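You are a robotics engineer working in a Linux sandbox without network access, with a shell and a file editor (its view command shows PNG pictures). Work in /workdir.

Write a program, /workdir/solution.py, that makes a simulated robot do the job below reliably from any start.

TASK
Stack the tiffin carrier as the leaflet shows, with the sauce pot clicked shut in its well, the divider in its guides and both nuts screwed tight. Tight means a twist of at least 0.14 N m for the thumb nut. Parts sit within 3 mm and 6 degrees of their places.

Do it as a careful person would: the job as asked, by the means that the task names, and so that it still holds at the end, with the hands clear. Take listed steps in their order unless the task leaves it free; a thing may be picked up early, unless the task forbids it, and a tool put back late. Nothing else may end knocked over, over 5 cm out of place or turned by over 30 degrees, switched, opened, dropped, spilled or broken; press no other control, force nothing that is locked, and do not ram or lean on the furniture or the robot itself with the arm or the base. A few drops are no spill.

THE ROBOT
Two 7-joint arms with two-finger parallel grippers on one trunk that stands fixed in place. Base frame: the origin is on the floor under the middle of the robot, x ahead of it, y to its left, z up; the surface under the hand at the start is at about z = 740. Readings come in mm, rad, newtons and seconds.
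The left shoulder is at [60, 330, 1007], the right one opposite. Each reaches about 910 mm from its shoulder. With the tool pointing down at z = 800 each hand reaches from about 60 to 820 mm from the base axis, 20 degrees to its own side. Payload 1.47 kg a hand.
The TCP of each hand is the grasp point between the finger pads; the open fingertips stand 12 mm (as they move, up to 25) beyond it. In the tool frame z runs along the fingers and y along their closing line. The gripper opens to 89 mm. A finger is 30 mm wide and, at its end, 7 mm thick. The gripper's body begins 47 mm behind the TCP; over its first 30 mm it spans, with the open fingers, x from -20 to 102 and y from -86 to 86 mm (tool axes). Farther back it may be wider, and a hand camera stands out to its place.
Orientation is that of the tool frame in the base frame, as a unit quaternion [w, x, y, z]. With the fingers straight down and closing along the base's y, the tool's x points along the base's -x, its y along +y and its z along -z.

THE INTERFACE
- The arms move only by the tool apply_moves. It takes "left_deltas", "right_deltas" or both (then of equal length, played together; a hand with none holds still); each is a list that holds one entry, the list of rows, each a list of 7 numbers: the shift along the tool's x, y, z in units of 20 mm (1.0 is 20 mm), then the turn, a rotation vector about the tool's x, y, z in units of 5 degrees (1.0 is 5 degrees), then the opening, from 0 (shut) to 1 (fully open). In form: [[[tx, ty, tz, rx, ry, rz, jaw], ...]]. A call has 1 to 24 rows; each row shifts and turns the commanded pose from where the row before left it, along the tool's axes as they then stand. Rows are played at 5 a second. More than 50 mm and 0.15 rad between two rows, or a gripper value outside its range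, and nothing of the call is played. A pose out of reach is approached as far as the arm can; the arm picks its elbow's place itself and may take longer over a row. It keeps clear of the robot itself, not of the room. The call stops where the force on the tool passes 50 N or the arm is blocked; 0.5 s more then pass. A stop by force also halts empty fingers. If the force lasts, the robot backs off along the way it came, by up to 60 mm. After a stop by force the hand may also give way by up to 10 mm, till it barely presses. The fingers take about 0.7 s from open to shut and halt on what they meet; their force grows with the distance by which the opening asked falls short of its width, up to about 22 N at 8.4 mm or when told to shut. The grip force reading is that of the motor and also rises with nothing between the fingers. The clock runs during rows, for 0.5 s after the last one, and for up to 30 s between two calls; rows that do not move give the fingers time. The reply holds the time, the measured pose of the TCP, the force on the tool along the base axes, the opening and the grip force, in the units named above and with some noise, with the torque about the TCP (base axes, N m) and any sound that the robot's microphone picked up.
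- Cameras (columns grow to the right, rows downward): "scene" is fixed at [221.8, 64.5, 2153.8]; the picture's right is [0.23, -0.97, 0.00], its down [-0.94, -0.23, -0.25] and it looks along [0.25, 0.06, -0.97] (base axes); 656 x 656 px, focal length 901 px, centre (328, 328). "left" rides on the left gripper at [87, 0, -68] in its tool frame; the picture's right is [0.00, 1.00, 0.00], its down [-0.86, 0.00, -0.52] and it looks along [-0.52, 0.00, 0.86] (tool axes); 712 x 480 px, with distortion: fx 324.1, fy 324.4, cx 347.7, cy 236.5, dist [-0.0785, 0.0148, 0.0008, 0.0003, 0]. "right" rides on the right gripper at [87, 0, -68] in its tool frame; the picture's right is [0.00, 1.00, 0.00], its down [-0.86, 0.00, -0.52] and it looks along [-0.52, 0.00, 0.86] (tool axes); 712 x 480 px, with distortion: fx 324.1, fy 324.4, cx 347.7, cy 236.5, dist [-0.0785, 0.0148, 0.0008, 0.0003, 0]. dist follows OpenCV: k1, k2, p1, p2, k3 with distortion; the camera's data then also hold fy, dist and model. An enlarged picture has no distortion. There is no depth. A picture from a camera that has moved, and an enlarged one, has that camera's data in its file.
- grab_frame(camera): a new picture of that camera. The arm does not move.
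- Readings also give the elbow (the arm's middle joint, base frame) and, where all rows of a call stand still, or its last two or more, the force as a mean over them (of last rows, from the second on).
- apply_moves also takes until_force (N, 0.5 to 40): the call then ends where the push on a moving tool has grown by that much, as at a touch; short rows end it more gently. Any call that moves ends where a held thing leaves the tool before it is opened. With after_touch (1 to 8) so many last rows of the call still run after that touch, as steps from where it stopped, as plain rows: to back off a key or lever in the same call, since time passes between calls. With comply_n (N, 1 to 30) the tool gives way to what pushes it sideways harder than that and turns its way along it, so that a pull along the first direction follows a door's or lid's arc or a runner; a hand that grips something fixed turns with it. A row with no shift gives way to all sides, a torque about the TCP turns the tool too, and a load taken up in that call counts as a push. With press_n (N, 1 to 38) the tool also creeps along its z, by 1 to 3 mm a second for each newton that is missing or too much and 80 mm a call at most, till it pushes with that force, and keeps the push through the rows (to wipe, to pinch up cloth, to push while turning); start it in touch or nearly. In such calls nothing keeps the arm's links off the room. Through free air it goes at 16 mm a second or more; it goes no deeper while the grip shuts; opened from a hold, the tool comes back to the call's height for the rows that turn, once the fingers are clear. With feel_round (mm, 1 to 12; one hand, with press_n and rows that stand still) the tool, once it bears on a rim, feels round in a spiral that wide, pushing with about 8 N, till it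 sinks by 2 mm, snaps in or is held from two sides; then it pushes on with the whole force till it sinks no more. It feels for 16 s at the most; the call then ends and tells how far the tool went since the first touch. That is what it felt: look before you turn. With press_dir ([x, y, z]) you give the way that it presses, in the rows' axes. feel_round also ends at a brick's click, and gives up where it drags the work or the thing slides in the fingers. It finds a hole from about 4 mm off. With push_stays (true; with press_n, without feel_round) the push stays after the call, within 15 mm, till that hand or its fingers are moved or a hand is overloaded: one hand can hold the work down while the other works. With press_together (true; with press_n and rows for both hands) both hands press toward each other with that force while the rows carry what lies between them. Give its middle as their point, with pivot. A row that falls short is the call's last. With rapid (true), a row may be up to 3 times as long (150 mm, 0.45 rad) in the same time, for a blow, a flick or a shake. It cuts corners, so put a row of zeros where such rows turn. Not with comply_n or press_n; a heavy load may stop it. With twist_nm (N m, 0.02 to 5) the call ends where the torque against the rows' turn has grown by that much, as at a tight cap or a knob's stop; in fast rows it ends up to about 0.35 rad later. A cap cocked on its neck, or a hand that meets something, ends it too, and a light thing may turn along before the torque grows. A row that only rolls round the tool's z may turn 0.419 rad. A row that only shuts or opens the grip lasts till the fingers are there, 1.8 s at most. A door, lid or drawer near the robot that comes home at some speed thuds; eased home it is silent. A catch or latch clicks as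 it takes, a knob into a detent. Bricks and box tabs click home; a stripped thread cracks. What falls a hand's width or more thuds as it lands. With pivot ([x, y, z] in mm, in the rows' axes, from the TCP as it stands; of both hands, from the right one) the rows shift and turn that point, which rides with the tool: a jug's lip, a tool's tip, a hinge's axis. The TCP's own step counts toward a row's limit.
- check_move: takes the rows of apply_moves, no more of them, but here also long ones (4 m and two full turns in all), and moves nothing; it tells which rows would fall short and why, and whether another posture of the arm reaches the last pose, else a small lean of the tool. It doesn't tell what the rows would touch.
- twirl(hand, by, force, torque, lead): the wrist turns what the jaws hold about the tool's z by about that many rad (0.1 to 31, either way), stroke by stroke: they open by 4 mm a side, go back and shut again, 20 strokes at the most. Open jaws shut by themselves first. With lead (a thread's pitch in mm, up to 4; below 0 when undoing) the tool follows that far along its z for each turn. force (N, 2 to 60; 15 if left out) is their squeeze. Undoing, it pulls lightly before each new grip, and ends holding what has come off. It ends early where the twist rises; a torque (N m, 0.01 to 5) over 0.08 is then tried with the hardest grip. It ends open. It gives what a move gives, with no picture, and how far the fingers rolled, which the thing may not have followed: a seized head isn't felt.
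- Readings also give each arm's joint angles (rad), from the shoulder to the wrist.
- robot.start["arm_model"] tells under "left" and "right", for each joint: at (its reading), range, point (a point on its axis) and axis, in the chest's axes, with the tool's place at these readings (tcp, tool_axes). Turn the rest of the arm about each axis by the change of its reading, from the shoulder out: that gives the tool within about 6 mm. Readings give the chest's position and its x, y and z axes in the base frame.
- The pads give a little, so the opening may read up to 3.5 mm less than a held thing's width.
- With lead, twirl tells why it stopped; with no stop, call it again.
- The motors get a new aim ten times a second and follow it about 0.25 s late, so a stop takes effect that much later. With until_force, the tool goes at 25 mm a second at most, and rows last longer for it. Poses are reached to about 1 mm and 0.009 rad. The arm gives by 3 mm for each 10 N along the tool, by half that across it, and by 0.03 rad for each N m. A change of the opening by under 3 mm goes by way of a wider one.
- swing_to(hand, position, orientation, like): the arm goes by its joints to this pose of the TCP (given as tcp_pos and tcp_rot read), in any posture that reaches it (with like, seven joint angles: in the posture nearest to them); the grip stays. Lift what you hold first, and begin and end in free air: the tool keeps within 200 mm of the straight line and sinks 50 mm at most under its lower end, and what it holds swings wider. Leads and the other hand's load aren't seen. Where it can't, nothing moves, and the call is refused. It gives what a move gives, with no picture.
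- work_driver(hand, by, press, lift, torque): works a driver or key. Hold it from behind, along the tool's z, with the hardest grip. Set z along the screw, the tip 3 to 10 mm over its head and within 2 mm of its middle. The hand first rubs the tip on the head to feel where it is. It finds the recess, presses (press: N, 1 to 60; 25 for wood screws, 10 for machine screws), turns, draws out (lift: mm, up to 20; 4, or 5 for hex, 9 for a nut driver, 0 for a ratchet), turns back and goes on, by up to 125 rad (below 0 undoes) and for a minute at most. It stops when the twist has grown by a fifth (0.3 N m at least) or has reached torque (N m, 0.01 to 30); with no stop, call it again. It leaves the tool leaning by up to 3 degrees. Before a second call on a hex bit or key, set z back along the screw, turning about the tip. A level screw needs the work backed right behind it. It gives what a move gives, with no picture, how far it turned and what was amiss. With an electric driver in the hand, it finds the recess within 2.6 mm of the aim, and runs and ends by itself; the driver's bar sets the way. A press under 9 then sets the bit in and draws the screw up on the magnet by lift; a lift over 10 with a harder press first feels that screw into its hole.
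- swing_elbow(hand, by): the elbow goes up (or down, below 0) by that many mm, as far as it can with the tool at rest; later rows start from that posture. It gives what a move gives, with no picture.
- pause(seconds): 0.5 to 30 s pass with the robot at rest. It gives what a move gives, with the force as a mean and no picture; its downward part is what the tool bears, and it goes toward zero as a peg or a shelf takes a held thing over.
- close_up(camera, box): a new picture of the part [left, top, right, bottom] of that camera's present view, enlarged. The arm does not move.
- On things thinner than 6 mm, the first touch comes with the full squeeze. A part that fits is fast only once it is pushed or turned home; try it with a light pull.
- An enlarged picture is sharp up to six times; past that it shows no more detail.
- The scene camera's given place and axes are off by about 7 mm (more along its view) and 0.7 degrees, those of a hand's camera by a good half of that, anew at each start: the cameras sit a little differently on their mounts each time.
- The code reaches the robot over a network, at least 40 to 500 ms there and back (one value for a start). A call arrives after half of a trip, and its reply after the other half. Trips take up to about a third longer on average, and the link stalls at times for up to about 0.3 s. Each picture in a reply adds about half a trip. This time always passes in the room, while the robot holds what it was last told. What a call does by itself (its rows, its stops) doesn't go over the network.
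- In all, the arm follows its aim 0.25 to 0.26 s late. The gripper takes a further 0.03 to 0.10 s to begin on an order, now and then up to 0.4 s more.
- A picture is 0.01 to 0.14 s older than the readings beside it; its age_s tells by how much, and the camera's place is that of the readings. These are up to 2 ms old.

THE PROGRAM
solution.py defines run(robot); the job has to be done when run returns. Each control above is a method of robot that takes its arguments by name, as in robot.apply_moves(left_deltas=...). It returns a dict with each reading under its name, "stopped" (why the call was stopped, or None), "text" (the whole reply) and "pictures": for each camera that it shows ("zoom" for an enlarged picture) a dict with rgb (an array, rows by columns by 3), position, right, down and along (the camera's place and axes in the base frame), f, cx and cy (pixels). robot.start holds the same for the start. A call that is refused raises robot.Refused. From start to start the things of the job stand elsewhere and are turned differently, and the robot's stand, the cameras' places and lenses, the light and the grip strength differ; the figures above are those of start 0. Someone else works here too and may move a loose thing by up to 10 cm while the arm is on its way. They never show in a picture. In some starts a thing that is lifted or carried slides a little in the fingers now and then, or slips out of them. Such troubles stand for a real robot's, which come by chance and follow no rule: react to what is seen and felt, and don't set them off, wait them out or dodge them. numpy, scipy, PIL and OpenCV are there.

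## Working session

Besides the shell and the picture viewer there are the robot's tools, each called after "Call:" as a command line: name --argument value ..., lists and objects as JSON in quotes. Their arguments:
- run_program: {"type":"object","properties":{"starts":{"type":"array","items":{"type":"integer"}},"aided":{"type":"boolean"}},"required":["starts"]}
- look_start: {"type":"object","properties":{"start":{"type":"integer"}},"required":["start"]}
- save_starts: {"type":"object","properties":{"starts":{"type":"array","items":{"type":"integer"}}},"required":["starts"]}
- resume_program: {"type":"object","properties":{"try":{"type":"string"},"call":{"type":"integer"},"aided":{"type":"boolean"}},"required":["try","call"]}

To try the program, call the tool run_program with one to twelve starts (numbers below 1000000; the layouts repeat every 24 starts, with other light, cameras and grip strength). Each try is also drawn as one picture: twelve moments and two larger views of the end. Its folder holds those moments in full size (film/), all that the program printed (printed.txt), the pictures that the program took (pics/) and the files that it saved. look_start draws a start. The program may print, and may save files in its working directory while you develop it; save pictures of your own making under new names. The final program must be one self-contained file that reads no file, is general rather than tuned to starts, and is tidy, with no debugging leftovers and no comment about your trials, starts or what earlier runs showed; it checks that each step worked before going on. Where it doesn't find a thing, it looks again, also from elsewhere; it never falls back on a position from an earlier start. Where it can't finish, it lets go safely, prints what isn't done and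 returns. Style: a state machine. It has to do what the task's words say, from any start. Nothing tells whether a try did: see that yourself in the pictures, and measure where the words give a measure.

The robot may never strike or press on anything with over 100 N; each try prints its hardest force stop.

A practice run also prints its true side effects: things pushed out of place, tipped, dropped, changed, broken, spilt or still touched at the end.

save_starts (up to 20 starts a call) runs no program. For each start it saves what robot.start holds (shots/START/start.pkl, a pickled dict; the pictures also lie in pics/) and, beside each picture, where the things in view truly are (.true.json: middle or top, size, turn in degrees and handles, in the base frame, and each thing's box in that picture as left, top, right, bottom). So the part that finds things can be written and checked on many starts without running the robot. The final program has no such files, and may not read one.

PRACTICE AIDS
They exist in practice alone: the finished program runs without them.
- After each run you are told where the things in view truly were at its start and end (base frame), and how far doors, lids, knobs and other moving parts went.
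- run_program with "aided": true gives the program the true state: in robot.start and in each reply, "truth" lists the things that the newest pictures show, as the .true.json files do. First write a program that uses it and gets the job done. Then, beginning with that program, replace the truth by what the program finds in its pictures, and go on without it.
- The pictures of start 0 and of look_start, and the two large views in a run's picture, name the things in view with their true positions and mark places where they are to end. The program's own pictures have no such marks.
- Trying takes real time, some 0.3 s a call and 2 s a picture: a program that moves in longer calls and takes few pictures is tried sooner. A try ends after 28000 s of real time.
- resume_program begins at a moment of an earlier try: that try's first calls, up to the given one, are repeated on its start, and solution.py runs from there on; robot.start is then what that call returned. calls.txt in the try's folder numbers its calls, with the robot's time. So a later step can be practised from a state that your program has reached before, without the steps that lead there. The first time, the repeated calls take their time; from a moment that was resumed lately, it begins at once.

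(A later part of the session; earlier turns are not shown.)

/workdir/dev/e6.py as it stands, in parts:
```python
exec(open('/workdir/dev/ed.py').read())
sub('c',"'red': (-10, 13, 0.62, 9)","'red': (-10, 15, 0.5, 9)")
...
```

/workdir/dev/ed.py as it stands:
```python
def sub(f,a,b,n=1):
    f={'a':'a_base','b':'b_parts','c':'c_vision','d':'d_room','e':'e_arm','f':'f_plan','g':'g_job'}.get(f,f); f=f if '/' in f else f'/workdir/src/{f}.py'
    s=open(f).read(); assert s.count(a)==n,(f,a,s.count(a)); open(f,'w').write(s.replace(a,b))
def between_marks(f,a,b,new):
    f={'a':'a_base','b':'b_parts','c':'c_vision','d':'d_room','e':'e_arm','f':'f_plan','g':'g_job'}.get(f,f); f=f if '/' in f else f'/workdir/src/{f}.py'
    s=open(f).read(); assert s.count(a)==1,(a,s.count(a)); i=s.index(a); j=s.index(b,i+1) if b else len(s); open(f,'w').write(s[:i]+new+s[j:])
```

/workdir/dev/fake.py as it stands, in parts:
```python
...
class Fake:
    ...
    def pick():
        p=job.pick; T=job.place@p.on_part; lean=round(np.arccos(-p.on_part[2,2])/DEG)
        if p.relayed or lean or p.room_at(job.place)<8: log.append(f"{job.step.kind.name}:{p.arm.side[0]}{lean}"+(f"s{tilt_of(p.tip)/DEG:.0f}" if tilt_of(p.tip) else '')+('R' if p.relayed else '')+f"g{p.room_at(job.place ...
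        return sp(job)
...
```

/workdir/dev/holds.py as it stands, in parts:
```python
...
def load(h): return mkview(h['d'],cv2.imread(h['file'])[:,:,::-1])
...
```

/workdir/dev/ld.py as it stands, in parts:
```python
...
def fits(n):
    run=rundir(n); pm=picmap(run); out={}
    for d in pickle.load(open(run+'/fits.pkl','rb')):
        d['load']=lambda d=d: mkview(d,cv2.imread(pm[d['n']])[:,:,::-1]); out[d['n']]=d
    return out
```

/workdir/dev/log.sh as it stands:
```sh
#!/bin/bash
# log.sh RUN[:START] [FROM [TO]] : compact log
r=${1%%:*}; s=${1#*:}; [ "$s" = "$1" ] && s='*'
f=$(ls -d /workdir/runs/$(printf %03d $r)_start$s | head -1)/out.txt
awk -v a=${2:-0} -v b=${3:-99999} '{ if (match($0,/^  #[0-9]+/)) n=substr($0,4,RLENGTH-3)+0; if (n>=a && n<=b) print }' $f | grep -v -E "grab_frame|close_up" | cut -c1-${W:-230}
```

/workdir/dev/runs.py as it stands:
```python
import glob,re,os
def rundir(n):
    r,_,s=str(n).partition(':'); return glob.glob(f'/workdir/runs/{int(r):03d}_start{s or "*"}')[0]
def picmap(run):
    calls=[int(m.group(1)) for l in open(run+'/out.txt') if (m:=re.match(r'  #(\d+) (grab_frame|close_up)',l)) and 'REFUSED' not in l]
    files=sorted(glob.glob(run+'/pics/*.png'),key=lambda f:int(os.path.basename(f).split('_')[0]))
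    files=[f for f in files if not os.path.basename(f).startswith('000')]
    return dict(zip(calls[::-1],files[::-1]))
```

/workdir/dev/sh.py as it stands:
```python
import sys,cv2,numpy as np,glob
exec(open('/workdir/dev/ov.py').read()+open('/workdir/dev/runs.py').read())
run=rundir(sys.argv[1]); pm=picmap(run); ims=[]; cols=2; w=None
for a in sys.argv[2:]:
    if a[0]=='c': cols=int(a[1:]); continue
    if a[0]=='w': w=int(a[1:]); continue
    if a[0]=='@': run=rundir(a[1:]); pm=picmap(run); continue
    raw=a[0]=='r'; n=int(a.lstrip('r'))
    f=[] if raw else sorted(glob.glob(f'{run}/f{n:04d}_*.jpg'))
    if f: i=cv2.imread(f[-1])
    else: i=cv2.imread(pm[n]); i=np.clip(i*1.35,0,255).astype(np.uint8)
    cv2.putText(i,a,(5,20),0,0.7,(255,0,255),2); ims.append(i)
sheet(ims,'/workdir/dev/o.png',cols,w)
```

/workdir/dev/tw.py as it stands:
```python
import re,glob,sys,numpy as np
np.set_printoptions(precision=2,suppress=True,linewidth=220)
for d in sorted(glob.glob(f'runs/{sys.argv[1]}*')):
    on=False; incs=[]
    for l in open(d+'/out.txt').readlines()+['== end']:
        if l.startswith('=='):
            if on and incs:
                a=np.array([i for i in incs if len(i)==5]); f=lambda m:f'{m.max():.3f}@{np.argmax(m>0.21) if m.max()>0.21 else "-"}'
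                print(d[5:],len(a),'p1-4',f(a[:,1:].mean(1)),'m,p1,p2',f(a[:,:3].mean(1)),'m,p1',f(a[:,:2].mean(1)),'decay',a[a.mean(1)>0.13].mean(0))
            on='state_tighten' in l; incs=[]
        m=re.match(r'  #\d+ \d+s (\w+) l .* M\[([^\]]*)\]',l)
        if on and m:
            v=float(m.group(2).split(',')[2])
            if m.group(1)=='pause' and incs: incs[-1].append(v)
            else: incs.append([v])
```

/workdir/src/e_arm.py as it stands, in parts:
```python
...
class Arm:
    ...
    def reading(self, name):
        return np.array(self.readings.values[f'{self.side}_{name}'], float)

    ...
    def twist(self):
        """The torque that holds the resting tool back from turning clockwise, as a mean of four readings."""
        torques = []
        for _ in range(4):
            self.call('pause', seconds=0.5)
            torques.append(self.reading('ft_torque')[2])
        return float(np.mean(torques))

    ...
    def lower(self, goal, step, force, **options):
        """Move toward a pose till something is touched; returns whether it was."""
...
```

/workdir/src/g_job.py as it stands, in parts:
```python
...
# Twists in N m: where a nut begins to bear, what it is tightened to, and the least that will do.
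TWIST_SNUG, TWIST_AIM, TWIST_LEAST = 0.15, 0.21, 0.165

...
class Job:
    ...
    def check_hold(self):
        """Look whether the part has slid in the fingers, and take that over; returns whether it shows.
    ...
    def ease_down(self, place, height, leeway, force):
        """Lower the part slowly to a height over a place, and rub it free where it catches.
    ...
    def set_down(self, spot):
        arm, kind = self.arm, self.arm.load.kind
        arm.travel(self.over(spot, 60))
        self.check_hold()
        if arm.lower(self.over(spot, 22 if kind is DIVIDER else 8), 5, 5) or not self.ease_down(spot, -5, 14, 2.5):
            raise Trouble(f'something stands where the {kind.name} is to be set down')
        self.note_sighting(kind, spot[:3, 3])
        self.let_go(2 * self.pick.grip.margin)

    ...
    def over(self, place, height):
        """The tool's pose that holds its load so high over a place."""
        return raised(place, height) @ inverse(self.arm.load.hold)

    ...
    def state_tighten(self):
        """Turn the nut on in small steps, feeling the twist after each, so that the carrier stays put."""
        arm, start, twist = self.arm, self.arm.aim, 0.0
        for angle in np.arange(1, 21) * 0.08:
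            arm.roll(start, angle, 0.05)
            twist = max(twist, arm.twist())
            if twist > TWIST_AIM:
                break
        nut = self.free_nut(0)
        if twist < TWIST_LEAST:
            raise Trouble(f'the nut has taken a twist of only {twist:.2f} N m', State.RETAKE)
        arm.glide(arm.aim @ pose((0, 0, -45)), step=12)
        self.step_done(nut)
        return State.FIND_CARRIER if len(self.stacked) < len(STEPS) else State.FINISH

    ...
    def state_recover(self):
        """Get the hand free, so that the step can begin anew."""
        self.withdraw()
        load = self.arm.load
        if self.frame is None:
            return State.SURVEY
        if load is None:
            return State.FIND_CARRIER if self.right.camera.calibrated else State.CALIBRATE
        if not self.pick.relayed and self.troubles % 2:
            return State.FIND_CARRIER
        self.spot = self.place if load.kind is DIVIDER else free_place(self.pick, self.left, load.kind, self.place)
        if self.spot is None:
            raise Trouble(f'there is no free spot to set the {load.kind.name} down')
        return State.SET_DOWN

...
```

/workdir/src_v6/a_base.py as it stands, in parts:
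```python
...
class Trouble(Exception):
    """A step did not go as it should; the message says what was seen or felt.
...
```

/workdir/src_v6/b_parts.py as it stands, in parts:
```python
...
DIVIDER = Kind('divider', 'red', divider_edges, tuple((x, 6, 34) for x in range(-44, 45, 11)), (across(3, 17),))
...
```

```bash
cd /workdir; W=210 dev/log.sh 24:69 158 176 | grep -v "pause" | sed 's/ M\[[^]]*\]//'; echo ......;  W=210 dev/log.sh 24:69 474 560 | grep -v "pause" | sed 's/ M\[[^]]*\]//'
```

```text
 SPOT #159 sauce pot: [481. 241.]
 FIT fit_level pot_edges #160 at [480.51 240.43 740.  ] yaw 26.6 tilt 0.0 moved [-0.04 -0.22  0.  ] [0. 0. 0.] agree 1.00
== state_pick step 1 call 160 real 451
 PICK left lean 0 skew 0 at [480.51 240.43 774.49] heading 27 gap 26.8 relay None
  #161 276s apply2 l [442.4, 249.6, 1016.0] w54.2 F[0.18, -0.07, -0.05]  
  #162 276s apply1 l [442.1, 249.7, 1024.5] w54.2 F[-0.5, 0.2, -0.1]  
  #163 278s swing l [481.3, 240.6, 1025.2] w54.2 F[0.2, 0.3, -1.6]  
  #164 281s apply8 l [479.6, 238.8, 829.7] w54.2 F[0.2, 0.1, 0.6]  
 FIT fit_level pot_edges #166 at [480.01 240.62 740.  ] yaw 26.6 tilt 0.0 moved [-0.5   0.19  0.  ] [0. 0. 0.] agree 0.95
  #167 284s apply2 l [479.2, 240.3, 809.3] w54.2 F[0.5, -0.2, 0.0]  
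  #168 286s apply7 l [480.0, 240.2, 773.6] w54.2 F[-0.2, 0.7, 0.4] {'until_force': 6} 
  #169 287s apply2 l [479.9, 240.2, 773.7] w0.0 F[-0.16, 0.13, 0.23]  
!! TROUBLE state_pick the fingers closed to 0.0 mm on the sauce pot
PICK: the fingers closed to 0.0 mm on the sauce pot
== state_recover step 1 call 169 real 465
  #171 290s apply2 l [479.9, 240.2, 773.7] w8.1 F[-0.13, 0.03, -0.15]  
  #172 293s apply11 l [479.7, 239.0, 1024.6] w8.1 F[0.3, 0.2, -0.1]  
== state_find_carrier step 1 call 172 real 470
  #173 295s apply2 l [479.7, 239.0, 1024.5] w88.9 F[-0.1, -0.01, -0.08]  
  #174 297s swing l [549.0, 146.5, 1024.9] w88.9 F[-0.3, -0.5, 0.5]  
  #175 298s apply1 l [549.2, 146.4, 1015.9] w88.9 F[-0.6, -0.1, 0.0]  
......
  #474 749s apply2 l [585.5, 134.6, 1024.7] w88.9 F[0.07, 0.08, 0.05]  
  #475 751s swing l [660.6, -136.9, 1024.7] w88.9 F[0.2, 0.4, -0.2]  
  #476 752s apply1 l [659.7, -137.3, 1003.5] w88.9 F[1.0, -0.4, -0.3]  
 SPOT #478 handle: [ 731. -193.]
 FIT fit_level handle_edges #479 at [ 730.62 -193.18  740.  ] yaw 5.3 tilt 0.0 moved [-0.59  0.1   0.  ] [0.   0.   0.09] agree 0.85
  #480 756s apply1 l [658.4, -137.6, 1024.9] w88.9 F[1.1, -0.8, 0.9]  
  #481 757s swing l [531.5, -75.2, 1025.6] w88.9 F[0.1, 0.2, 0.7]  
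  #482 758s apply1 l [531.9, -75.0, 1016.9] w88.9 F[0.2, 0.5, -0.2]  
== state_pick step 7 call 484 real 1142
 PICK right lean 0 skew 0 at [ 730.62 -193.18  776.27] heading 95 gap 20.8 relay [ 560. -100.]
  #485 761s apply1 l [531.3, -75.2, 1025.6] w88.9 F[-0.4, -0.1, 0.0]  
  #486 763s swing l [329.9, 319.8, 1059.8] w88.9 F[-0.8, -0.6, -0.7]  
  #487 765s apply2 r [270.1, -480.0, 1059.6] w89.1 F[0.14, 0.09, -0.07]  
  #488 768s swing r [695.1, -200.8, 1024.9] w89.1 F[0.2, 0.2, 1.0]  
  #489 771s apply8 r [731.2, -192.9, 831.3] w89.1 F[0.8, 0.5, 0.0]  
 FIT fit_level handle_edges #491 at [ 729.95 -192.58  740.  ] yaw 5.2 tilt 0.0 moved [-0.67  0.59  0.  ] [ 0.    0.   -0.12] agree 0.86
  #492 774s apply2 r [730.2, -192.6, 811.9] w89.1 F[-0.4, -0.6, -0.7]  
  #493 777s apply8 r [730.7, -192.4, 776.5] w89.1 F[0.2, 0.4, -0.2] {'until_force': 6} 
  #494 778s apply2 r [730.6, -192.5, 776.6] w71.5 F[-0.12, 0.01, 0.61]  
 FIT fit_level handle_edges #496 at [ 730.58 -192.89  740.  ] yaw 5.1 tilt 0.0 moved [ 0.63 -0.3   0.  ] [ 0.    0.   -0.02] agree 0.96
 FIT read_hold handle_edges #496 at [ 730.56 -192.84  739.99] yaw 5.1 tilt 1.4 moved [-0.02  0.04 -0.01] [ 1.39  0.   -0.03] agree 0.90
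  #497 782s apply4 r [730.0, -192.3, 801.1] w71.5 F[0.3, 0.4, -1.1]  
== state_set_down step 7 call 497 real 1165
  #498 784s apply9 r [694.9, -199.3, 1025.4] w71.5 F[-0.5, 0.2, -1.5]  
  #499 786s swing r [559.4, -99.6, 1025.1] w71.5 F[-0.5, 0.9, -0.8]  
  #500 788s apply8 r [560.4, -99.5, 836.6] w71.5 F[0.1, -1.0, -1.5]  
 FIT read_hold handle_edges #502 at [ 560.47 -100.11  800.08] yaw 5.1 tilt 1.5 moved [ 0.   -0.27 -0.11] [ 0.07  0.11 -0.04] agree 0.90
 FIT read_hold handle_edges #502 at [ 560.46 -100.12  800.07] yaw 5.1 tilt 1.5 moved [ 0.   -0.27 -0.12] [ 0.07  0.1  -0.03] agree 0.90
  #503 793s apply11 r [560.3, -100.0, 797.9] w75.8 F[0.0, -1.1, -0.4] {'until_force': 5} stopped in row 11: TOUCH 
!! TROUBLE state_set_down something stands where the handle is to be set down
SET_DOWN: something stands where the handle is to be set down
== state_recover step 7 call 503 real 1182
  #505 800s apply24 r [559.7, -100.0, 915.4] w64.9 F[-0.4, 1.5, -2.1] {'until_force': 10, 'comply_n': 2} 
  #506 802s apply7 r [559.2, -99.9, 949.5] w64.9 F[-1.1, 1.0, -1.9] {'until_force': 10, 'comply_n': 2} 
  #507 803s apply3 r [558.8, -99.5, 1024.1] w64.9 F[-0.2, 0.5, -2.5]  
== state_set_down step 7 call 507 real 1198
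  #508 804s swing r [559.6, -99.2, 1025.6] w64.9 F[-0.7, 0.2, -1.6]  
  #509 806s apply8 r [559.9, -100.4, 838.4] w64.9 F[0.3, 0.3, -1.1]  
 FIT read_hold handle_edges #511 at [ 560.2  -106.01  803.61] yaw 5.2 tilt 2.7 moved [ 0.49 -5.22  1.82] [-4.31 -0.05  0.08] agree 0.21
 FIT read_hold handle_edges #511 at [559.1  -92.42 789.89] yaw 5.0 tilt 1.2 moved [ -0.61   8.37 -11.9 ] [-0.46  0.09 -0.09] agree 0.38
  #512 811s apply11 r [560.5, -99.3, 799.8] w64.9 F[-0.3, 0.2, 0.7] {'until_force': 5} stopped in row 10: TOUCH 
!! TROUBLE state_set_down something stands where the handle is to be set down
SET_DOWN: something stands where the handle is to be set down
== state_recover step 7 call 512 real 1211
  #514 818s apply24 r [560.4, -100.1, 914.9] w64.9 F[-0.1, 0.8, -0.8] {'until_force': 10, 'comply_n': 2} 
  #515 820s apply7 r [561.0, -100.1, 949.1] w64.9 F[-0.5, 0.4, -1.3] {'until_force': 10, 'comply_n': 2} 
  #516 821s apply3 r [560.0, -99.8, 1021.9] w64.9 F[0.5, 0.8, -1.4]  
   miss [-1.   0.3 -2.2]
== state_set_down step 7 call 516 real 1226
  #517 823s apply1 r [559.1, -99.2, 1023.8] w64.9 F[-0.2, 0.1, -2.0]  
  #518 824s swing r [559.6, -100.3, 1024.2] w64.9 F[0.0, -0.6, -1.7]  
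  #519 826s apply8 r [560.9, -98.6, 838.0] w64.9 F[0.2, 0.1, -0.8]  
 FIT read_hold handle_edges #521 at [ 560.8  -104.21  802.7 ] yaw 5.2 tilt 3.0 moved [ 0.49 -5.22  1.91] [-4.46 -0.05  0.07] agree 0.21
 FIT read_hold handle_edges #521 at [559.59 -90.45 789.2 ] yaw 4.9 tilt 0.9 moved [ -0.72   8.54 -11.59] [-0.53  0.18 -0.18] agree 0.37
  #522 831s apply11 r [559.7, -99.8, 799.9] w64.9 F[0.3, 0.1, 0.1] {'until_force': 5} stopped in row 10: TOUCH 
!! TROUBLE state_set_down something stands where the handle is to be set down
SET_DOWN: something stands where the handle is to be set down
== state_recover step 7 call 522 real 1241
  #524 838s apply24 r [559.7, -99.8, 915.6] w64.9 F[-0.5, 0.6, -0.9] {'until_force': 10, 'comply_n': 2} 
  #525 840s apply7 r [559.2, -100.3, 949.0] w64.9 F[0.7, -0.4, -1.5] {'until_force': 10, 'comply_n': 2} 
  #526 841s apply3 r [559.8, -100.5, 1023.6] w64.9 F[0.0, -0.6, -1.5]  
== state_set_down step 7 call 526 real 1258
  #527 842s apply1 r [560.9, -100.0, 1024.8] w64.9 F[0.3, -0.3, -0.7]  
  #528 843s swing r [559.4, -99.5, 1024.5] w64.9 F[-0.2, -0.2, -1.6]  
  #529 845s apply8 r [560.2, -99.2, 837.8] w64.9 F[-0.9, 0.7, -1.3]  
 FIT read_hold handle_edges #531 at [ 560.47 -104.66  802.49] yaw 5.1 tilt 3.2 moved [ 0.46 -4.97  2.3 ] [-4.66 -0.04  0.03] agree 0.21
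 FIT read_hold handle_edges #531 at [559.25 -91.22 788.53] yaw 4.9 tilt 0.9 moved [ -0.76   8.47 -11.66] [-0.55  0.16 -0.18] agree 0.37
  #532 850s apply11 r [560.0, -99.0, 800.2] w64.9 F[-0.7, -0.2, 0.4] {'until_force': 5} stopped in row 10: TOUCH 
!! TROUBLE state_set_down something stands where the handle is to be set down
SET_DOWN: something stands where the handle is to be set down
== state_recover step 7 call 532 real 1272
  #534 857s apply24 r [559.9, -99.5, 915.7] w64.9 F[0.3, -0.3, -2.2] {'until_force': 10, 'comply_n': 2} 
  #535 860s apply7 r [559.8, -99.7, 949.2] w0.0 F[-0.2, 0.5, 0.1] {'until_force': 10, 'comply_n': 2} heard: thud | stopped in row 7: the held thing left the tool; the commanded pose is now th
!! TROUBLE state_recover the handle has left the fingers
RECOVER: the handle has left the fingers
== state_recover step 7 call 535 real 1287
  #537 862s apply2 r [559.8, -99.7, 949.0] w7.8 F[0.06, 0.06, 0.04]  
  #538 863s apply3 r [558.5, -98.7, 1023.5] w7.8 F[0.4, 0.1, -0.4]  
== state_find_carrier step 7 call 538 real 1291
  #539 864s apply1 r [558.1, -97.7, 1024.4] w7.8 F[0.1, -1.7, 0.6]  
  #540 867s swing r [270.1, -479.8, 1060.0] w7.8 F[-0.1, -0.4, -0.3]  
  #541 869s swing l [548.7, 147.1, 1024.6] w88.9 F[0.2, 0.5, 0.3]  
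  #542 870s apply1 l [549.1, 146.8, 1016.7] w88.9 F[-0.3, 1.1, -0.4]  
 FIT fit_level carrier_edges #545 at [584.59 134.14 740.  ] yaw 90.7 tilt 0.0 moved [0.09 0.64 0.  ] [0.   0.   0.71] agree 0.87
== state_find_part step 7 call 545 real 1303
  #546 873s apply1 l [548.8, 146.9, 1025.7] w88.9 F[0.2, 0.1, 0.1]  
  #547 875s swing l [582.7, 331.0, 1025.4] w88.9 F[0.2, 0.3, 0.9]  
  #548 876s apply1 l [581.8, 329.5, 1016.9] w88.9 F[0.1, 0.0, -1.1]  
 SPOT #550 handle: 
  #551 878s apply1 l [581.5, 328.9, 1025.4] w88.9 F[-0.5, -0.1, 0.5]  
  #552 880s swing l [487.4, 79.0, 1025.0] w88.9 F[0.3, -0.2, -1.7]  
  #553 881s apply1 l [487.6, 78.8, 1016.0] w88.9 F[0.0, 0.3, 0.1]  
 SPOT #555 handle: [ 560. -102.]
  #556 884s apply1 l [487.2, 79.2, 1025.2] w88.9 F[0.2, 1.0, 1.1]  
  #557 886s swing l [531.3, -76.4, 1025.7] w88.9 F[-0.2, 0.4, 0.4]  
  #558 887s apply1 l [530.2, -76.3, 1016.2] w88.9 F[-0.5, 0.2, -0.3]  
```

```bash
cd /workdir; python3 dev/sh.py 024:69 r484 r496 r502 r511 r555 r166; W=210 dev/log.sh 24:69 175 196 | grep -E "SPOT|FIT|==" 
```

```text
 FIT fit_level carrier_edges #178 at [585.36 133.08 740.  ] yaw 90.2 tilt 0.0 moved [ 0.86 -0.92  0.  ] [0.   0.   0.16] agree 0.87
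== state_find_part step 1 call 178 real 481
 SPOT #183 sauce pot: [573. 262.]
 FIT fit_level pot_edges #189 at [570.76 261.06 740.  ] yaw 26.6 tilt 0.0 moved [-2.34 -0.74  0.  ] [0. 0. 0.] agree 1.00
== state_pick step 1 call 189 real 497
 FIT fit_level pot_edges #195 at [570.45 261.14 740.  ] yaw 26.6 tilt 0.0 moved [-0.31  0.08  0.  ] [0. 0. 0.] agree 0.98
```

View /workdir/dev/o.png

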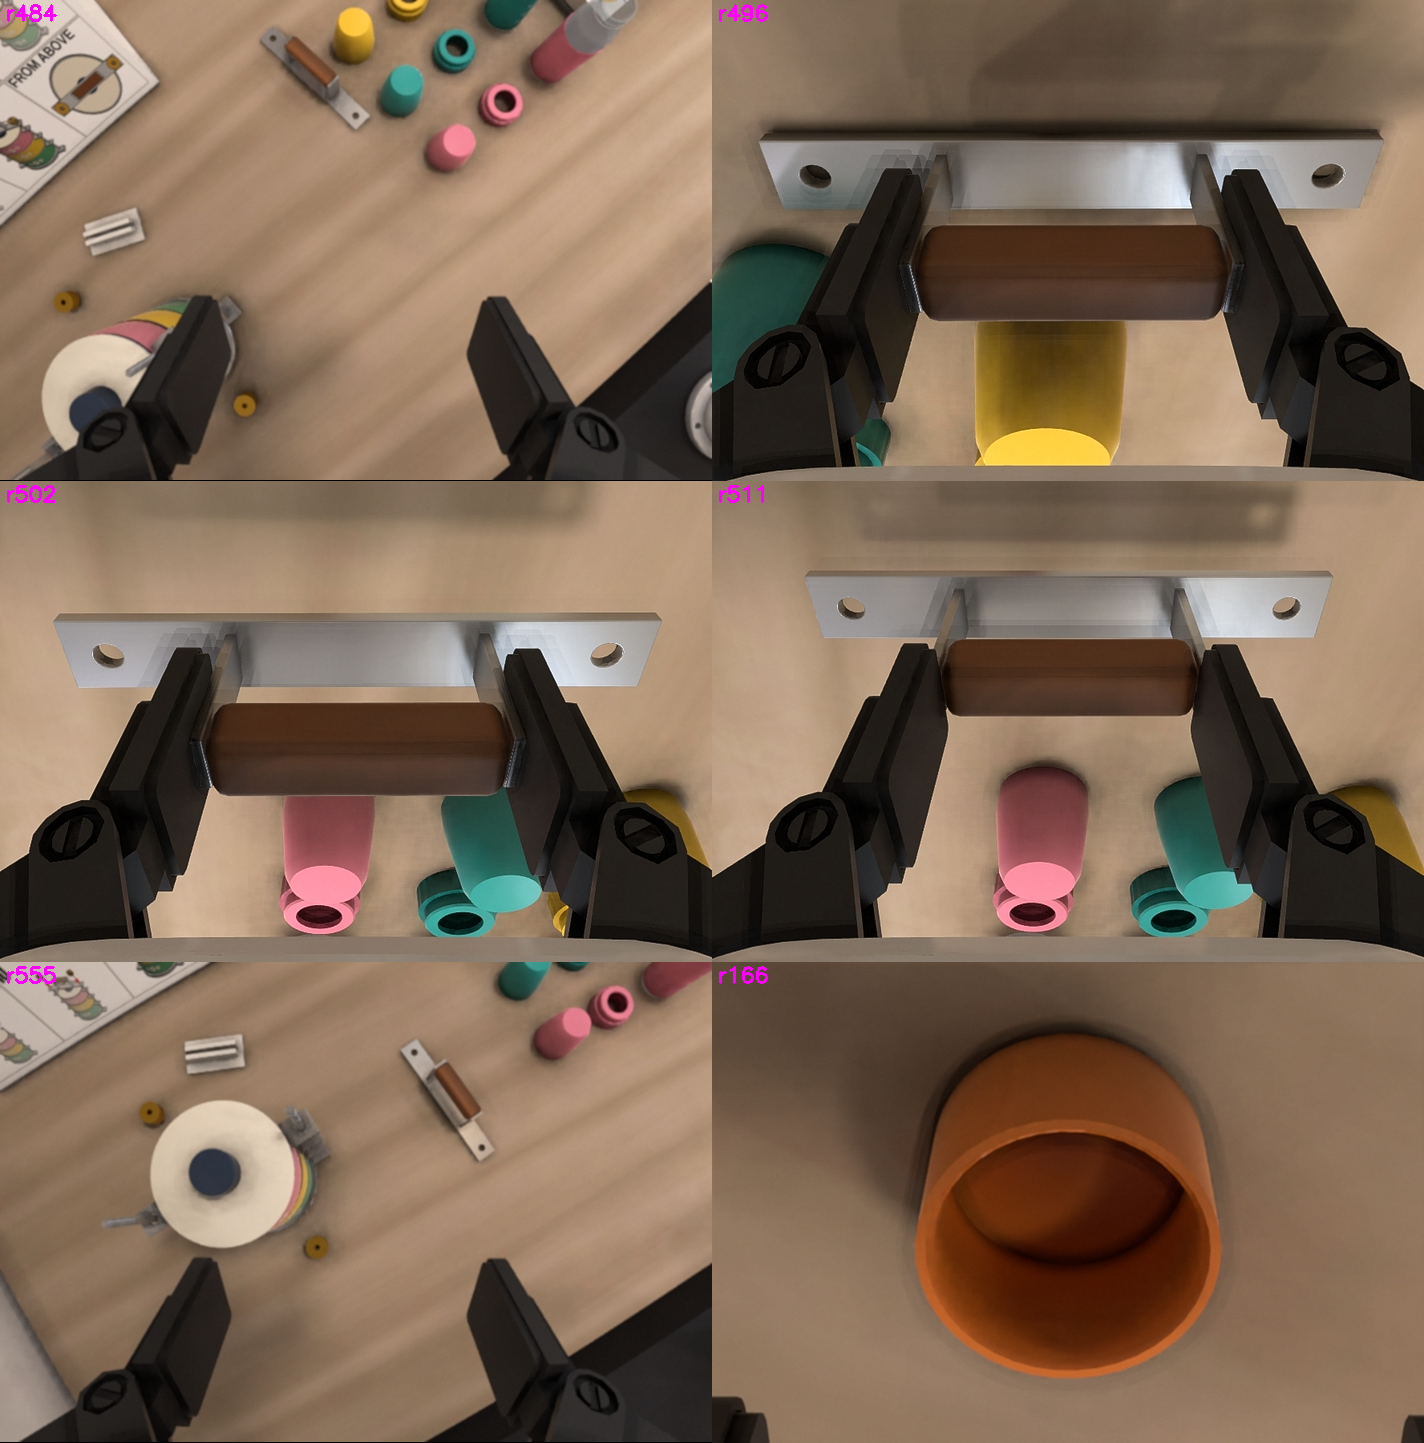

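```bash
cd /workdir; for f in runs/01[3-9]*/out.txt runs/02*/out.txt; do awk -v f=$(basename $(dirname $f)) '/^== /{st=$2" "$4} /held thing left|thud/{ if ($1 ~ /^#/) print f, st, $1,$2,$3,$4,$5,$6,$7,$8, ($0 ~ /thud/ ? "THUD":"")}' $f; done; ls runs | cut -d_ -f1 | uniq -c | tail -14
```

```text
014_start12 state_screw 8 #781 1178s twirl l [635.0, 56.1, 952.1] w0.0 THUD
014_start12 state_screw 9 #895 1488s twirl l [604.5, 190.1, 950.6] w0.2 THUD
016_start22 state_set_down 7 #452 712s apply9 r [634.6, -169.7, 1017.6] w0.0 THUD
016_start33 state_align 5 #397 744s apply9 l [490.6, -13.6, 1024.8] w0.3 THUD
016_start33 state_align 5 #398 746s swing l [490.1, -14.1, 1024.1] w0.3 
016_start33 state_set_down 6 #491 906s apply9 r [731.3, -60.1, 948.3] w0.3 
016_start8 state_set_down 6 #413 673s apply8 r [600.0, -39.8, 835.3] w22.6 THUD
016_start8 state_align 6 #447 721s apply10 l [599.3, -40.1, 944.3] w0.1 
020_start40 state_align 4 #311 562s apply9 l [732.1, 84.5, 1024.2] w0.0 THUD
020_start40 state_align 4 #312 563s swing l [732.1, 85.0, 1024.7] w0.0 
020_start40 state_align 5 #389 689s apply9 l [422.1, -109.7, 1024.2] w0.0 THUD
020_start40 state_align 5 #390 690s swing l [421.6, -110.4, 1024.6] w0.0 
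020_start40 state_align 5 #438 763s apply9 l [412.2, -104.7, 1024.8] w0.1 THUD
020_start40 state_align 5 #439 764s swing l [412.0, -104.9, 1024.6] w0.1 
024_start59 state_align 0 #135 212s apply9 l [483.4, 300.9, 1020.6] w0.2 THUD
024_start59 state_set_down 7 #575 880s apply7 r [555.3, -101.1, 854.1] w0.0 THUD
024_start69 state_recover 7 #535 860s apply7 r [559.8, -99.7, 949.2] w0.0 THUD
      2 011
      6 012
      1 013
      1 014
     12 015
     12 016
      1 017
      2 018
      2 019
     12 020
      2 021
      2 022
      2 023
     12 024
```

```bash
cd /workdir; for spec in "16:22 448 455" "16:33 393 399" "16:33 487 493" "16:8 408 416" "16:8 443 449" "20:40 306 350" "20:40 385 390" "20:40 434 439" "24:59 130 137" "24:59 570 577"; do echo "#### $spec"; W=200 dev/log.sh $spec | grep -v "pause" | grep -E "^  #|^!!|SPOT|==" | sed 's/ M\[[^]]*\]//; s/; the commanded.*//' ; done
```

```text
#### 16:22 448 455
  #448 706s apply2 r [636.5, -168.1, 789.2] w17.8 F[-0.15, -0.39, 0.23]  
  #451 710s apply4 r [636.2, -168.9, 813.6] w17.8 F[-0.2, -0.6, -1.9]  
== state_set_down step 7 call 451 real 1244
  #452 712s apply9 r [634.6, -169.7, 1017.6] w0.0 F[0.4, 0.4, 0.2]  heard: thud | stopped in row 9: the held thing left the tool
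!! TROUBLE state_set_down the right hand was stopped: stopped in row 9 (right hand): the held thing left the tool
== state_recover step 7 call 452 real 1246
  #454 715s apply2 r [634.7, -170.1, 1016.7] w8.2 F[-0.27, 0.18, 0.06]  
  #455 716s apply1 r [635.4, -171.2, 1024.0] w8.2 F[0.4, -0.4, -0.4]  
== state_find_carrier step 7 call 455 real 1249
#### 16:33 393 399
  #393 737s apply2 l [491.8, -13.1, 788.6] w4.8 F[-0.47, -0.07, 0.01]  
  #396 741s apply4 l [490.8, -13.5, 815.2] w4.8 F[-0.3, 0.4, -1.5]  
== state_align step 5 call 396 real 1319
  #397 744s apply9 l [490.6, -13.6, 1024.8] w0.3 F[-0.4, -0.7, -0.3]  heard: thud
  #398 746s swing l [490.1, -14.1, 1024.1] w0.3 F[1.1, 0.7, 0.3]  stopped: the held thing left the tool
!! TROUBLE state_align the left arm was stopped: stopped (left hand): the held thing left the tool
== state_recover step 5 call 398 real 1325
#### 16:33 487 493
  #487 899s apply2 r [747.1, -53.9, 776.7] w33.9 F[-0.12, -0.11, 1.18]  
  #490 903s apply4 r [746.3, -53.3, 801.2] w33.9 F[-0.1, 0.0, -1.2]  
== state_set_down step 6 call 490 real 1597
  #491 906s apply9 r [731.3, -60.1, 948.3] w0.3 F[0.0, 0.0, 1.3]  stopped in row 8: the held thing left the tool
!! TROUBLE state_set_down the right hand was stopped: stopped in row 8 (right hand): the held thing left the tool
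== state_recover step 6 call 491 real 1600
  #493 909s apply2 r [730.7, -59.6, 944.8] w8.0 F[-0.19, 0.23, -0.15]  
#### 16:8 408 416
  #410 666s apply4 r [701.6, -33.6, 798.7] w33.9 F[0.4, 1.1, -0.8]  
== state_set_down step 6 call 410 real 1185
  #411 669s apply10 r [651.5, -57.3, 1024.4] w33.9 F[0.2, 1.1, -1.2]  
  #412 670s swing r [600.0, -39.9, 1025.2] w33.9 F[-0.5, 0.6, -0.9]  
  #413 673s apply8 r [600.0, -39.8, 835.3] w22.6 F[-0.1, 0.4, 1.0]  heard: thud
!! TROUBLE state_set_down the lid has left the fingers
== state_recover step 6 call 414 real 1192
  #415 675s apply2 r [599.3, -39.5, 834.8] w7.9 F[0.07, 0.21, -0.05]  
  #416 678s apply8 r [599.6, -39.6, 1025.3] w7.9 F[0.5, -0.5, -0.2]  
== state_find_carrier step 6 call 416 real 1195
#### 16:8 443 449
  #443 715s apply2 l [599.4, -39.3, 774.9] w33.1 F[0.42, 0.06, 1.65]  
  #446 719s apply4 l [599.3, -39.0, 798.5] w33.1 F[-0.2, -0.6, -0.2]  
== state_align step 6 call 446 real 1242
  #447 721s apply10 l [599.3, -40.1, 944.3] w0.1 F[0.4, -1.3, 1.4]  stopped in row 8: the held thing left the tool
!! TROUBLE state_align the left hand was stopped: stopped in row 8 (left hand): the held thing left the tool
== state_recover step 6 call 447 real 1245
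  #449 724s apply2 l [599.3, -38.6, 942.3] w8.1 F[-0.2, 0.02, -0.18]  
#### 20:40 306 350
  #306 553s apply8 l [771.0, 69.6, 791.5] w20.6 F[-0.8, -0.1, -0.1] {'until_force': 6} 
  #307 555s apply2 l [770.9, 69.4, 791.5] w2.9 F[0.09, 0.24, 0.06]  
  #310 559s apply4 l [769.7, 68.5, 814.5] w2.9 F[1.0, -0.9, 0.1]  
== state_align step 4 call 310 real 934
  #311 562s apply9 l [732.1, 84.5, 1024.2] w0.0 F[0.1, 0.3, -0.2]  heard: thud
  #312 563s swing l [732.1, 85.0, 1024.7] w0.0 F[-0.3, 0.6, -0.4]  stopped: the held thing left the tool
!! TROUBLE state_align the left arm was stopped: stopped (left hand): the held thing left the tool
== state_recover step 4 call 312 real 940
  #314 566s apply2 l [732.1, 84.7, 1024.5] w7.9 F[-0.18, 0.15, 0.18]  
== state_find_carrier step 4 call 314 real 943
  #315 567s apply2 l [732.1, 84.6, 1024.5] w89.2 F[-0.23, -0.16, 0.17]  
  #316 570s swing l [602.0, 156.0, 1025.4] w89.2 F[-0.2, 0.3, -0.8]  
  #317 571s apply1 l [602.4, 156.4, 1019.6] w89.2 F[-0.3, -0.5, -1.1]  
== state_find_part step 4 call 320 real 963
  #321 579s apply1 l [601.9, 157.1, 1025.7] w89.2 F[0.9, 0.6, -0.8]  
  #322 581s swing l [576.4, 329.5, 1024.7] w89.2 F[-0.5, -0.3, -0.3]  
  #323 583s apply1 l [575.2, 330.1, 1019.1] w89.2 F[-0.2, -0.4, 0.2]  
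 SPOT #325 divider: [753.  48.]
  #326 586s apply1 l [574.1, 329.1, 1025.4] w89.2 F[-0.2, 0.3, -0.5]  
  #327 589s swing l [712.9, 65.2, 1024.7] w89.2 F[0.1, 0.7, -0.4]  
  #328 590s apply1 l [712.5, 65.0, 1022.9] w89.2 F[0.5, -0.1, -0.2]  
== state_pick step 4 call 331 real 984
  #332 594s apply2 l [712.7, 65.8, 1022.9] w21.2 F[-0.01, 0.13, 0.09]  
  #333 595s apply1 l [712.6, 66.8, 1025.3] w21.2 F[0.0, -0.1, -0.2]  
  #334 598s swing l [708.8, 86.8, 1025.1] w21.2 F[0.6, 0.8, 0.0]  
  #335 600s apply8 l [749.4, 70.0, 843.4] w21.2 F[1.0, -0.2, 0.7]  
  #338 604s apply2 l [749.5, 61.9, 823.0] w21.2 F[-0.2, -0.3, 1.0]  
  #339 606s apply8 l [751.0, 50.7, 788.5] w21.2 F[-0.3, 0.3, 0.2] {'until_force': 6} 
  #340 608s apply2 l [751.4, 50.9, 788.6] w2.9 F[0.13, -0.02, -0.1]  
  #343 611s apply4 l [751.5, 51.1, 813.3] w2.9 F[-1.4, 1.2, 0.2]  
== state_align step 4 call 343 real 1011
  #344 614s apply9 l [708.4, 67.9, 1025.5] w2.9 F[0.4, 0.5, -0.1]  
  #345 617s swing l [562.6, 212.0, 1024.5] w2.9 F[-0.5, 0.0, -0.7]  
  #346 618s apply2 l [561.2, 212.1, 981.8] w2.9 F[0.1, 0.5, -0.2]  
  #349 622s apply5 l [644.3, 143.2, 982.9] w2.9 F[0.2, 1.3, 0.3]  
== state_enter step 4 call 349 real 1032
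  #350 625s apply9 l [644.9, 142.3, 875.0] w2.9 F[-0.5, 0.4, -0.1]  
#### 20:40 385 390
  #385 682s apply2 l [420.5, -111.2, 788.6] w4.5 F[-0.29, 0.39, 0.14]  
  #388 686s apply4 l [420.9, -111.3, 814.2] w4.5 F[0.7, 0.5, -1.4]  
== state_align step 5 call 388 real 1134
  #389 689s apply9 l [422.1, -109.7, 1024.2] w0.0 F[0.7, 0.9, 0.8]  heard: thud
  #390 690s swing l [421.6, -110.4, 1024.6] w0.0 F[-0.2, 0.3, -0.4]  stopped: the held thing left the tool
!! TROUBLE state_align the left arm was stopped: stopped (left hand): the held thing left the tool
== state_recover step 5 call 390 real 1141
#### 20:40 434 439
  #434 756s apply2 l [410.9, -104.9, 788.8] w4.5 F[-0.03, 0.17, 0.3]  
  #437 760s apply4 l [411.6, -104.5, 813.4] w4.5 F[0.7, 1.2, -1.0]  
== state_align step 5 call 437 real 1242
  #438 763s apply9 l [412.2, -104.7, 1024.8] w0.1 F[-1.0, 0.4, -0.2]  heard: thud
  #439 764s swing l [412.0, -104.9, 1024.6] w0.1 F[0.2, 0.0, -0.4]  stopped: the held thing left the tool
!! TROUBLE state_align the left arm was stopped: stopped (left hand): the held thing left the tool
== state_recover step 5 call 439 real 1249
#### 24:59 130 137
  #130 204s apply7 l [483.9, 301.7, 788.9] w22.9 F[0.1, -0.3, 0.2] {'until_force': 6} 
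  #131 206s apply2 l [483.4, 301.5, 788.9] w4.8 F[-0.41, 0.11, -0.11]  
  #134 209s apply4 l [483.0, 300.9, 813.1] w4.8 F[0.3, -0.8, -1.4]  
== state_align step 0 call 134 real 335
  #135 212s apply9 l [483.4, 300.9, 1020.6] w0.2 F[-0.7, 0.2, 0.6]  heard: thud | stopped in row 9: the held thing left the tool
!! TROUBLE state_align the left hand was stopped: stopped in row 9 (left hand): the held thing left the tool
== state_recover step 0 call 135 real 341
  #137 214s apply2 l [483.5, 300.8, 1020.6] w8.3 F[-0.01, -0.14, -0.02]  
#### 24:59 570 577
  #572 873s apply4 r [849.4, -164.7, 818.5] w18.0 F[0.1, 0.3, -1.2]  
== state_set_down step 7 call 572 real 1278
  #573 876s apply9 r [830.9, -168.3, 1027.1] w18.0 F[-0.3, -0.7, -0.6]  
  #574 878s swing r [555.2, -99.3, 1025.4] w18.0 F[-0.1, 0.1, -1.6]  
  #575 880s apply7 r [555.3, -101.1, 854.1] w0.0 F[0.1, 0.5, -0.2]  heard: thud | stopped in row 7: the held thing left the tool
!! TROUBLE state_set_down the right hand was stopped: stopped in row 7 (right hand): the held thing left the tool
== state_recover step 7 call 575 real 1288
  #577 883s apply2 r [555.4, -101.1, 854.1] w8.0 F[-0.1, 0.08, 0.13]  
```

```bash
cd /workdir; python3 - <<'E'
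exec(open('/workdir/dev/ed.py').read())
sub('e','''        """The torque that holds the resting tool back from turning clockwise, as a mean of four readings."""
        torques = []
        for _ in range(4):
''','''        """The torque that holds the tool back from turning clockwise, as a mean of three readings."""
        torques = [self.reading('ft_torque')[2]]
        for _ in range(2):
''')
sub('g',"= 0.15, 0.21, 0.165","= 0.15, 0.23, 0.17")
sub('g',"np.arange(1, 21) * 0.08","np.arange(1, 17) * 0.08")
sub('g','''        if arm.lower(self.over(spot, 22 if kind is DIVIDER else 8), 5, 5) or not self.ease_down(spot, -5, 14, 2.5):
            raise Trouble(f'something stands where the {kind.name} is to be set down')
''','''        early = arm.lower(self.over(spot, 22 if kind is DIVIDER else 8), 5, 5)
        # A part that has slid far down in the fingers stands on the table already at that touch.
        if (not early or self.check_hold()) and not self.ease_down(spot, -5, 14, 2.5):
            raise Trouble(f'something stands where the {kind.name} is to be set down')
''')
sub('g',"if not self.pick.relayed and self.troubles % 2:","if not self.pick.relayed and self.troubles % 2 and self.check_hold():")
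E
sed -i 's/if len(i)==5/if len(i)>=3/' dev/tw.py; grep -n "agree" runs/024*/out.txt | grep "read_hold" | awk '{print $3, $NF}' | python3 -c "
import sys,collections,numpy as np
d=collections.defaultdict(list)
for l in sys.stdin: k,v=l.split()[-2:] if len(l.split())==2 else (l.split()[0],l.split()[-1]); d[k].append(float(v))
for k,v in d.items(): print(k,len(v),np.percentile(v,[0,1,5,50]).round(2))"; grep -h "FIT read_hold" runs/024*/out.txt | awk '{print $3,$NF}' | python3 -c "
import sys,collections,numpy as np
d=collections.defaultdict(list)
for l in sys.stdin: k,v=l.split(); d[k].append(float(v))
for k,v in d.items(): print(k,len(v),np.percentile(v,[0,1,5,50]).round(2))"
```

```text
read_hold 989 [0.21 0.7  0.8  0.96]
tin_edges 333 [0.78 0.78 0.82 0.92]
pot_edges 113 [0.76 0.8  0.84 0.98]
stopper_edges 90 [0.92 0.93 0.93 0.98]
divider_edges 12 [0.63 0.63 0.65 0.9 ]
lid_edges 108 [0.77 0.77 0.77 0.9 ]
handle_edges 148 [0.21 0.21 0.76 0.91]
nut_edges 185 [0.96 0.99 1.   1.  ]
```

```bash
cd /workdir; cat > dev/mv.py <<'E'
# things that stood elsewhere at their first pick than at the start of that layout
import re,glob,json,sys,numpy as np
ORDER=['green tiffin tin','sauce pot','sauce pot stopper','yellow tiffin tin','divider','pink tiffin tin','tiffin lid','tiffin handle','thumb nut','thumb nut']
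def truth(n):
    t={}
    for f in glob.glob(f'shots/{n%24}/**/*.true.json',recursive=True):
        j=json.load(open(f)); j=j['things'] if isinstance(j,dict) else j
        for o in j: t.setdefault(o['name'],set()).add(tuple((o.get('centre') or o.get('middle') or o.get('top'))[:2]))
    return t
for d in sorted(sum((glob.glob(f'runs/{r}*') for r in sys.argv[1:]),[])):
    n=int(d.split('start')[1]); t=truth(n); step=None; fits=[]; out=[]
    for l in open(d+'/out.txt'):
        m=re.match(r'== (\w+) step (\d+)',l)
        if m: st,step=m.group(1),int(m.group(2))
        if l.startswith('!! TROUBLE') and ('pick' in l or 'find' in l or 'moved' in l or 'where it was' in l or 'calib' in l): out.append(f'T{step}:'+l[17:70].strip())
        m=re.match(r' FIT (?:fit_level|measure) \w+ #(\d+) at \[\s*(\S+)\s+(\S+)',l)
        if m and st=='state_pick' and step not in fits:
            fits.append(step); p=np.array([float(m.group(2)),float(m.group(3))]); c=t.get(ORDER[step])
            if c:
                e=min(np.linalg.norm(p-q) for q in c)
                if e>12: out.append(f'{ORDER[step]} off {e:.0f}')
    print(d[5:],out)
E
python3 dev/mv.py 015 016 020 021 024 | grep -v "\[\]"
```

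```text
015_start10 ['T0:calibrate the left hand cannot look at [ 868. -366.', 'T0:calibrate the left hand cannot look at [ 868. -366.', 'T0:calibrate the left hand cannot look at [ 868. -366.', 'T0:calibrate the left hand cannot look at [ 868. -366.', 'T0:calibrate the left hand cannot look at [ 867. -366.', 'T0:calibrate the left hand cannot look at [ 868. -366.', 'T0:calibrate the left hand cannot look at [ 868. -366.', 'T0:calibrate the left hand cannot look at [ 868. -366.', 'T0:calibrate the left hand cannot look at [ 868. -366.']
015_start13 ['T0:calibrate the left camera could not be calibrated', 'T0:calibrate the left camera could not be calibrated', 'T0:calibrate the green tin is nowhere to be seen', 'T0:calibrate the left camera could not be calibrated', 'T0:calibrate the green tin is nowhere to be seen', 'T0:calibrate the left camera could not be calibrated', 'T0:calibrate the left camera could not be calibrated', 'T0:calibrate the green tin is nowhere to be seen', 'T0:calibrate the left camera could not be calibrated']
015_start14 ['T0:find_part the left hand cannot look at [ 876. -366.', 'T0:find_part the left hand cannot look at [ 876. -366.', 'T0:find_part the left hand cannot look at [ 876. -366.', 'T0:find_part the left hand cannot look at [ 876. -366.', 'T0:find_part the left hand cannot look at [ 876. -366.', 'T0:find_part the left hand cannot look at [ 876. -366.', 'T0:find_part the left hand cannot look at [ 876. -366.', 'T0:find_part the left hand cannot look at [ 876. -366.', 'T0:find_part the left hand cannot look at [ 876. -366.']
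015_start16 ['T0:calibrate the green tin is nowhere to be seen', 'T0:calibrate the green tin is nowhere to be seen', 'T0:calibrate the green tin is nowhere to be seen', 'T0:calibrate the green tin is nowhere to be seen', 'T0:calibrate the green tin is nowhere to be seen', 'T0:calibrate the green tin is nowhere to be seen', 'T0:calibrate the green tin is nowhere to be seen', 'T0:calibrate the green tin is nowhere to be seen', 'T0:calibrate the green tin is nowhere to be seen']
015_start3 ['T0:find_part the green tin is nowhere to be seen', 'T4:enter the divider does not find its way in']
015_start4 ['T0:find_part the green tin is nowhere to be seen', 'T0:find_part the green tin is nowhere to be seen', 'T0:find_part the green tin is nowhere to be seen', 'T0:find_part the green tin is nowhere to be seen', 'T0:find_part the green tin is nowhere to be seen', 'T0:find_part the green tin is nowhere to be seen', 'T0:find_part the green tin is nowhere to be seen', 'T0:find_part the green tin is nowhere to be seen', 'T0:find_part the green tin is nowhere to be seen']
015_start6 ['T0:find_part the green tin is nowhere to be seen', 'T0:find_part the left hand cannot look at [ 876. -366.', 'T0:find_part the green tin is nowhere to be seen', 'T9:find_carrier the left arm has no clear way to [ 558.', 'T9:find_carrier the left arm has no clear way to [ 558.', 'T9:find_carrier the left arm has no clear way to [ 558.', 'T9:find_carrier the left arm has no clear way to [ 558.', 'T9:find_carrier the left arm has no clear way to [ 558.', 'T9:find_carrier the left arm has no clear way to [ 558.', 'T9:find_carrier the left arm has no clear way to [ 558.', 'T9:find_carrier the left arm has no clear way to [ 558.', 'T9:find_carrier the left arm has no clear way to [ 558.']
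015_start7 ['T0:calibrate the green tin is nowhere to be seen', 'T2:pick the fingers closed to 0.1 mm on the stopper', 'T5:enter the pink tin does not find its way in']
015_start8 ['T3:enter the yellow tin does not find its way in', 'T3:pick the yellow tin is no longer where it was', 'T4:enter the divider does not find its way in', 'T4:align the yellow tin is not where it was', 'T4:enter the divider does not find its way in', 'T4:enter the divider does not find its way in', 'T4:enter the divider does not find its way in']
015_start9 ['T0:calibrate the left camera could not be calibrated', 'T0:calibrate the left camera could not be calibrated', 'T0:find_part the left hand cannot look at [ 878. -366.', 'T0:find_part the left hand cannot look at [ 878. -366.', 'T0:find_part the left hand cannot look at [ 876. -366.', 'T0:find_part the left hand cannot look at [ 876. -366.', 'T0:find_part the left hand cannot look at [ 878. -366.', 'T0:find_part the left hand cannot look at [ 876. -366.', 'T0:find_part the left hand cannot look at [ 878. -366.']
016_start21 ['T0:pick the fingers closed to 0.0 mm on the green tin']
016_start23 ['T6:pick the lid is no longer where it was']
016_start28 ['T3:pick the yellow tin is no longer where it was']
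016_start37 ['T0:calibrate the right arm refused a move: it found no w', 'T0:calibrate the right arm refused a move: it found no w', 'T0:calibrate the right arm refused a move: it found no w', 'T0:calibrate the right arm refused a move: it found no w', 'T0:calibrate the right arm refused a move: it found no w', 'T0:calibrate the right arm refused a move: it found no w', 'T0:calibrate the right arm refused a move: it found no w', 'T0:calibrate the right arm refused a move: it found no w', 'T0:calibrate the right arm refused a move: it found no w']
016_start40 ['T4:pick the divider does not sit in the fingers as plann', 'T5:enter the pink tin does not find its way in', 'T5:enter the pink tin does not find its way in']
020_start37 ['T5:pick the pink tin is no longer where it was']
020_start48 ['T3:pick the fingers met something beside the yellow tin']
020_start50 ['T2:pick the fingers closed to 0.0 mm on the stopper']
020_start55 ['T1:pick the sauce pot is no longer where it was']
020_start57 ['T8:pick the fingers closed to 0.0 mm on the nut']
021_start49 ['T3:pick the fingers closed to 0.0 mm on the yellow tin']
024_start68 ['T7:pick the handle is no longer where it was']
024_start69 ['T1:pick the fingers closed to 0.0 mm on the sauce pot']
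```

```bash
cd /workdir; python3 - <<'E'
import re,glob,collections,numpy as np
H=collections.defaultdict(list)
for d in sorted(glob.glob('runs/02[04]*')+glob.glob('runs/016*')):
    last=None
    for l in open(d+'/out.txt'):
        m=re.match(r'== (\w+) step (\d+)',l)
        if m:
            if m.group(1)=='state_check' and last is not None: H[int(m.group(2))].append(last)
            last=None
        m=re.match(r'   height (\S+) .*state_seat',l)
        if m: last=float(m.group(1))
for k,v in sorted(H.items()): print(k,len(v),np.percentile(v,[0,10,50,90,100]).round(1))
E
```

```text
0 35 [-0.4 -0.1  0.2  0.4  0.7]
1 35 [-0.2 -0.2  0.   0.2  1.5]
2 35 [12.6 13.6 14.3 15.  15.4]
3 35 [-0.3 -0.2  0.1  0.4  0.8]
4 35 [-0.3 -0.2  0.1  2.1  6.6]
5 34 [-0.3 -0.1  0.2  0.5  0.7]
6 34 [-0.3 -0.2  0.   0.2  0.4]
7 34 [-0.6 -0.2  0.   0.7  1.2]
```

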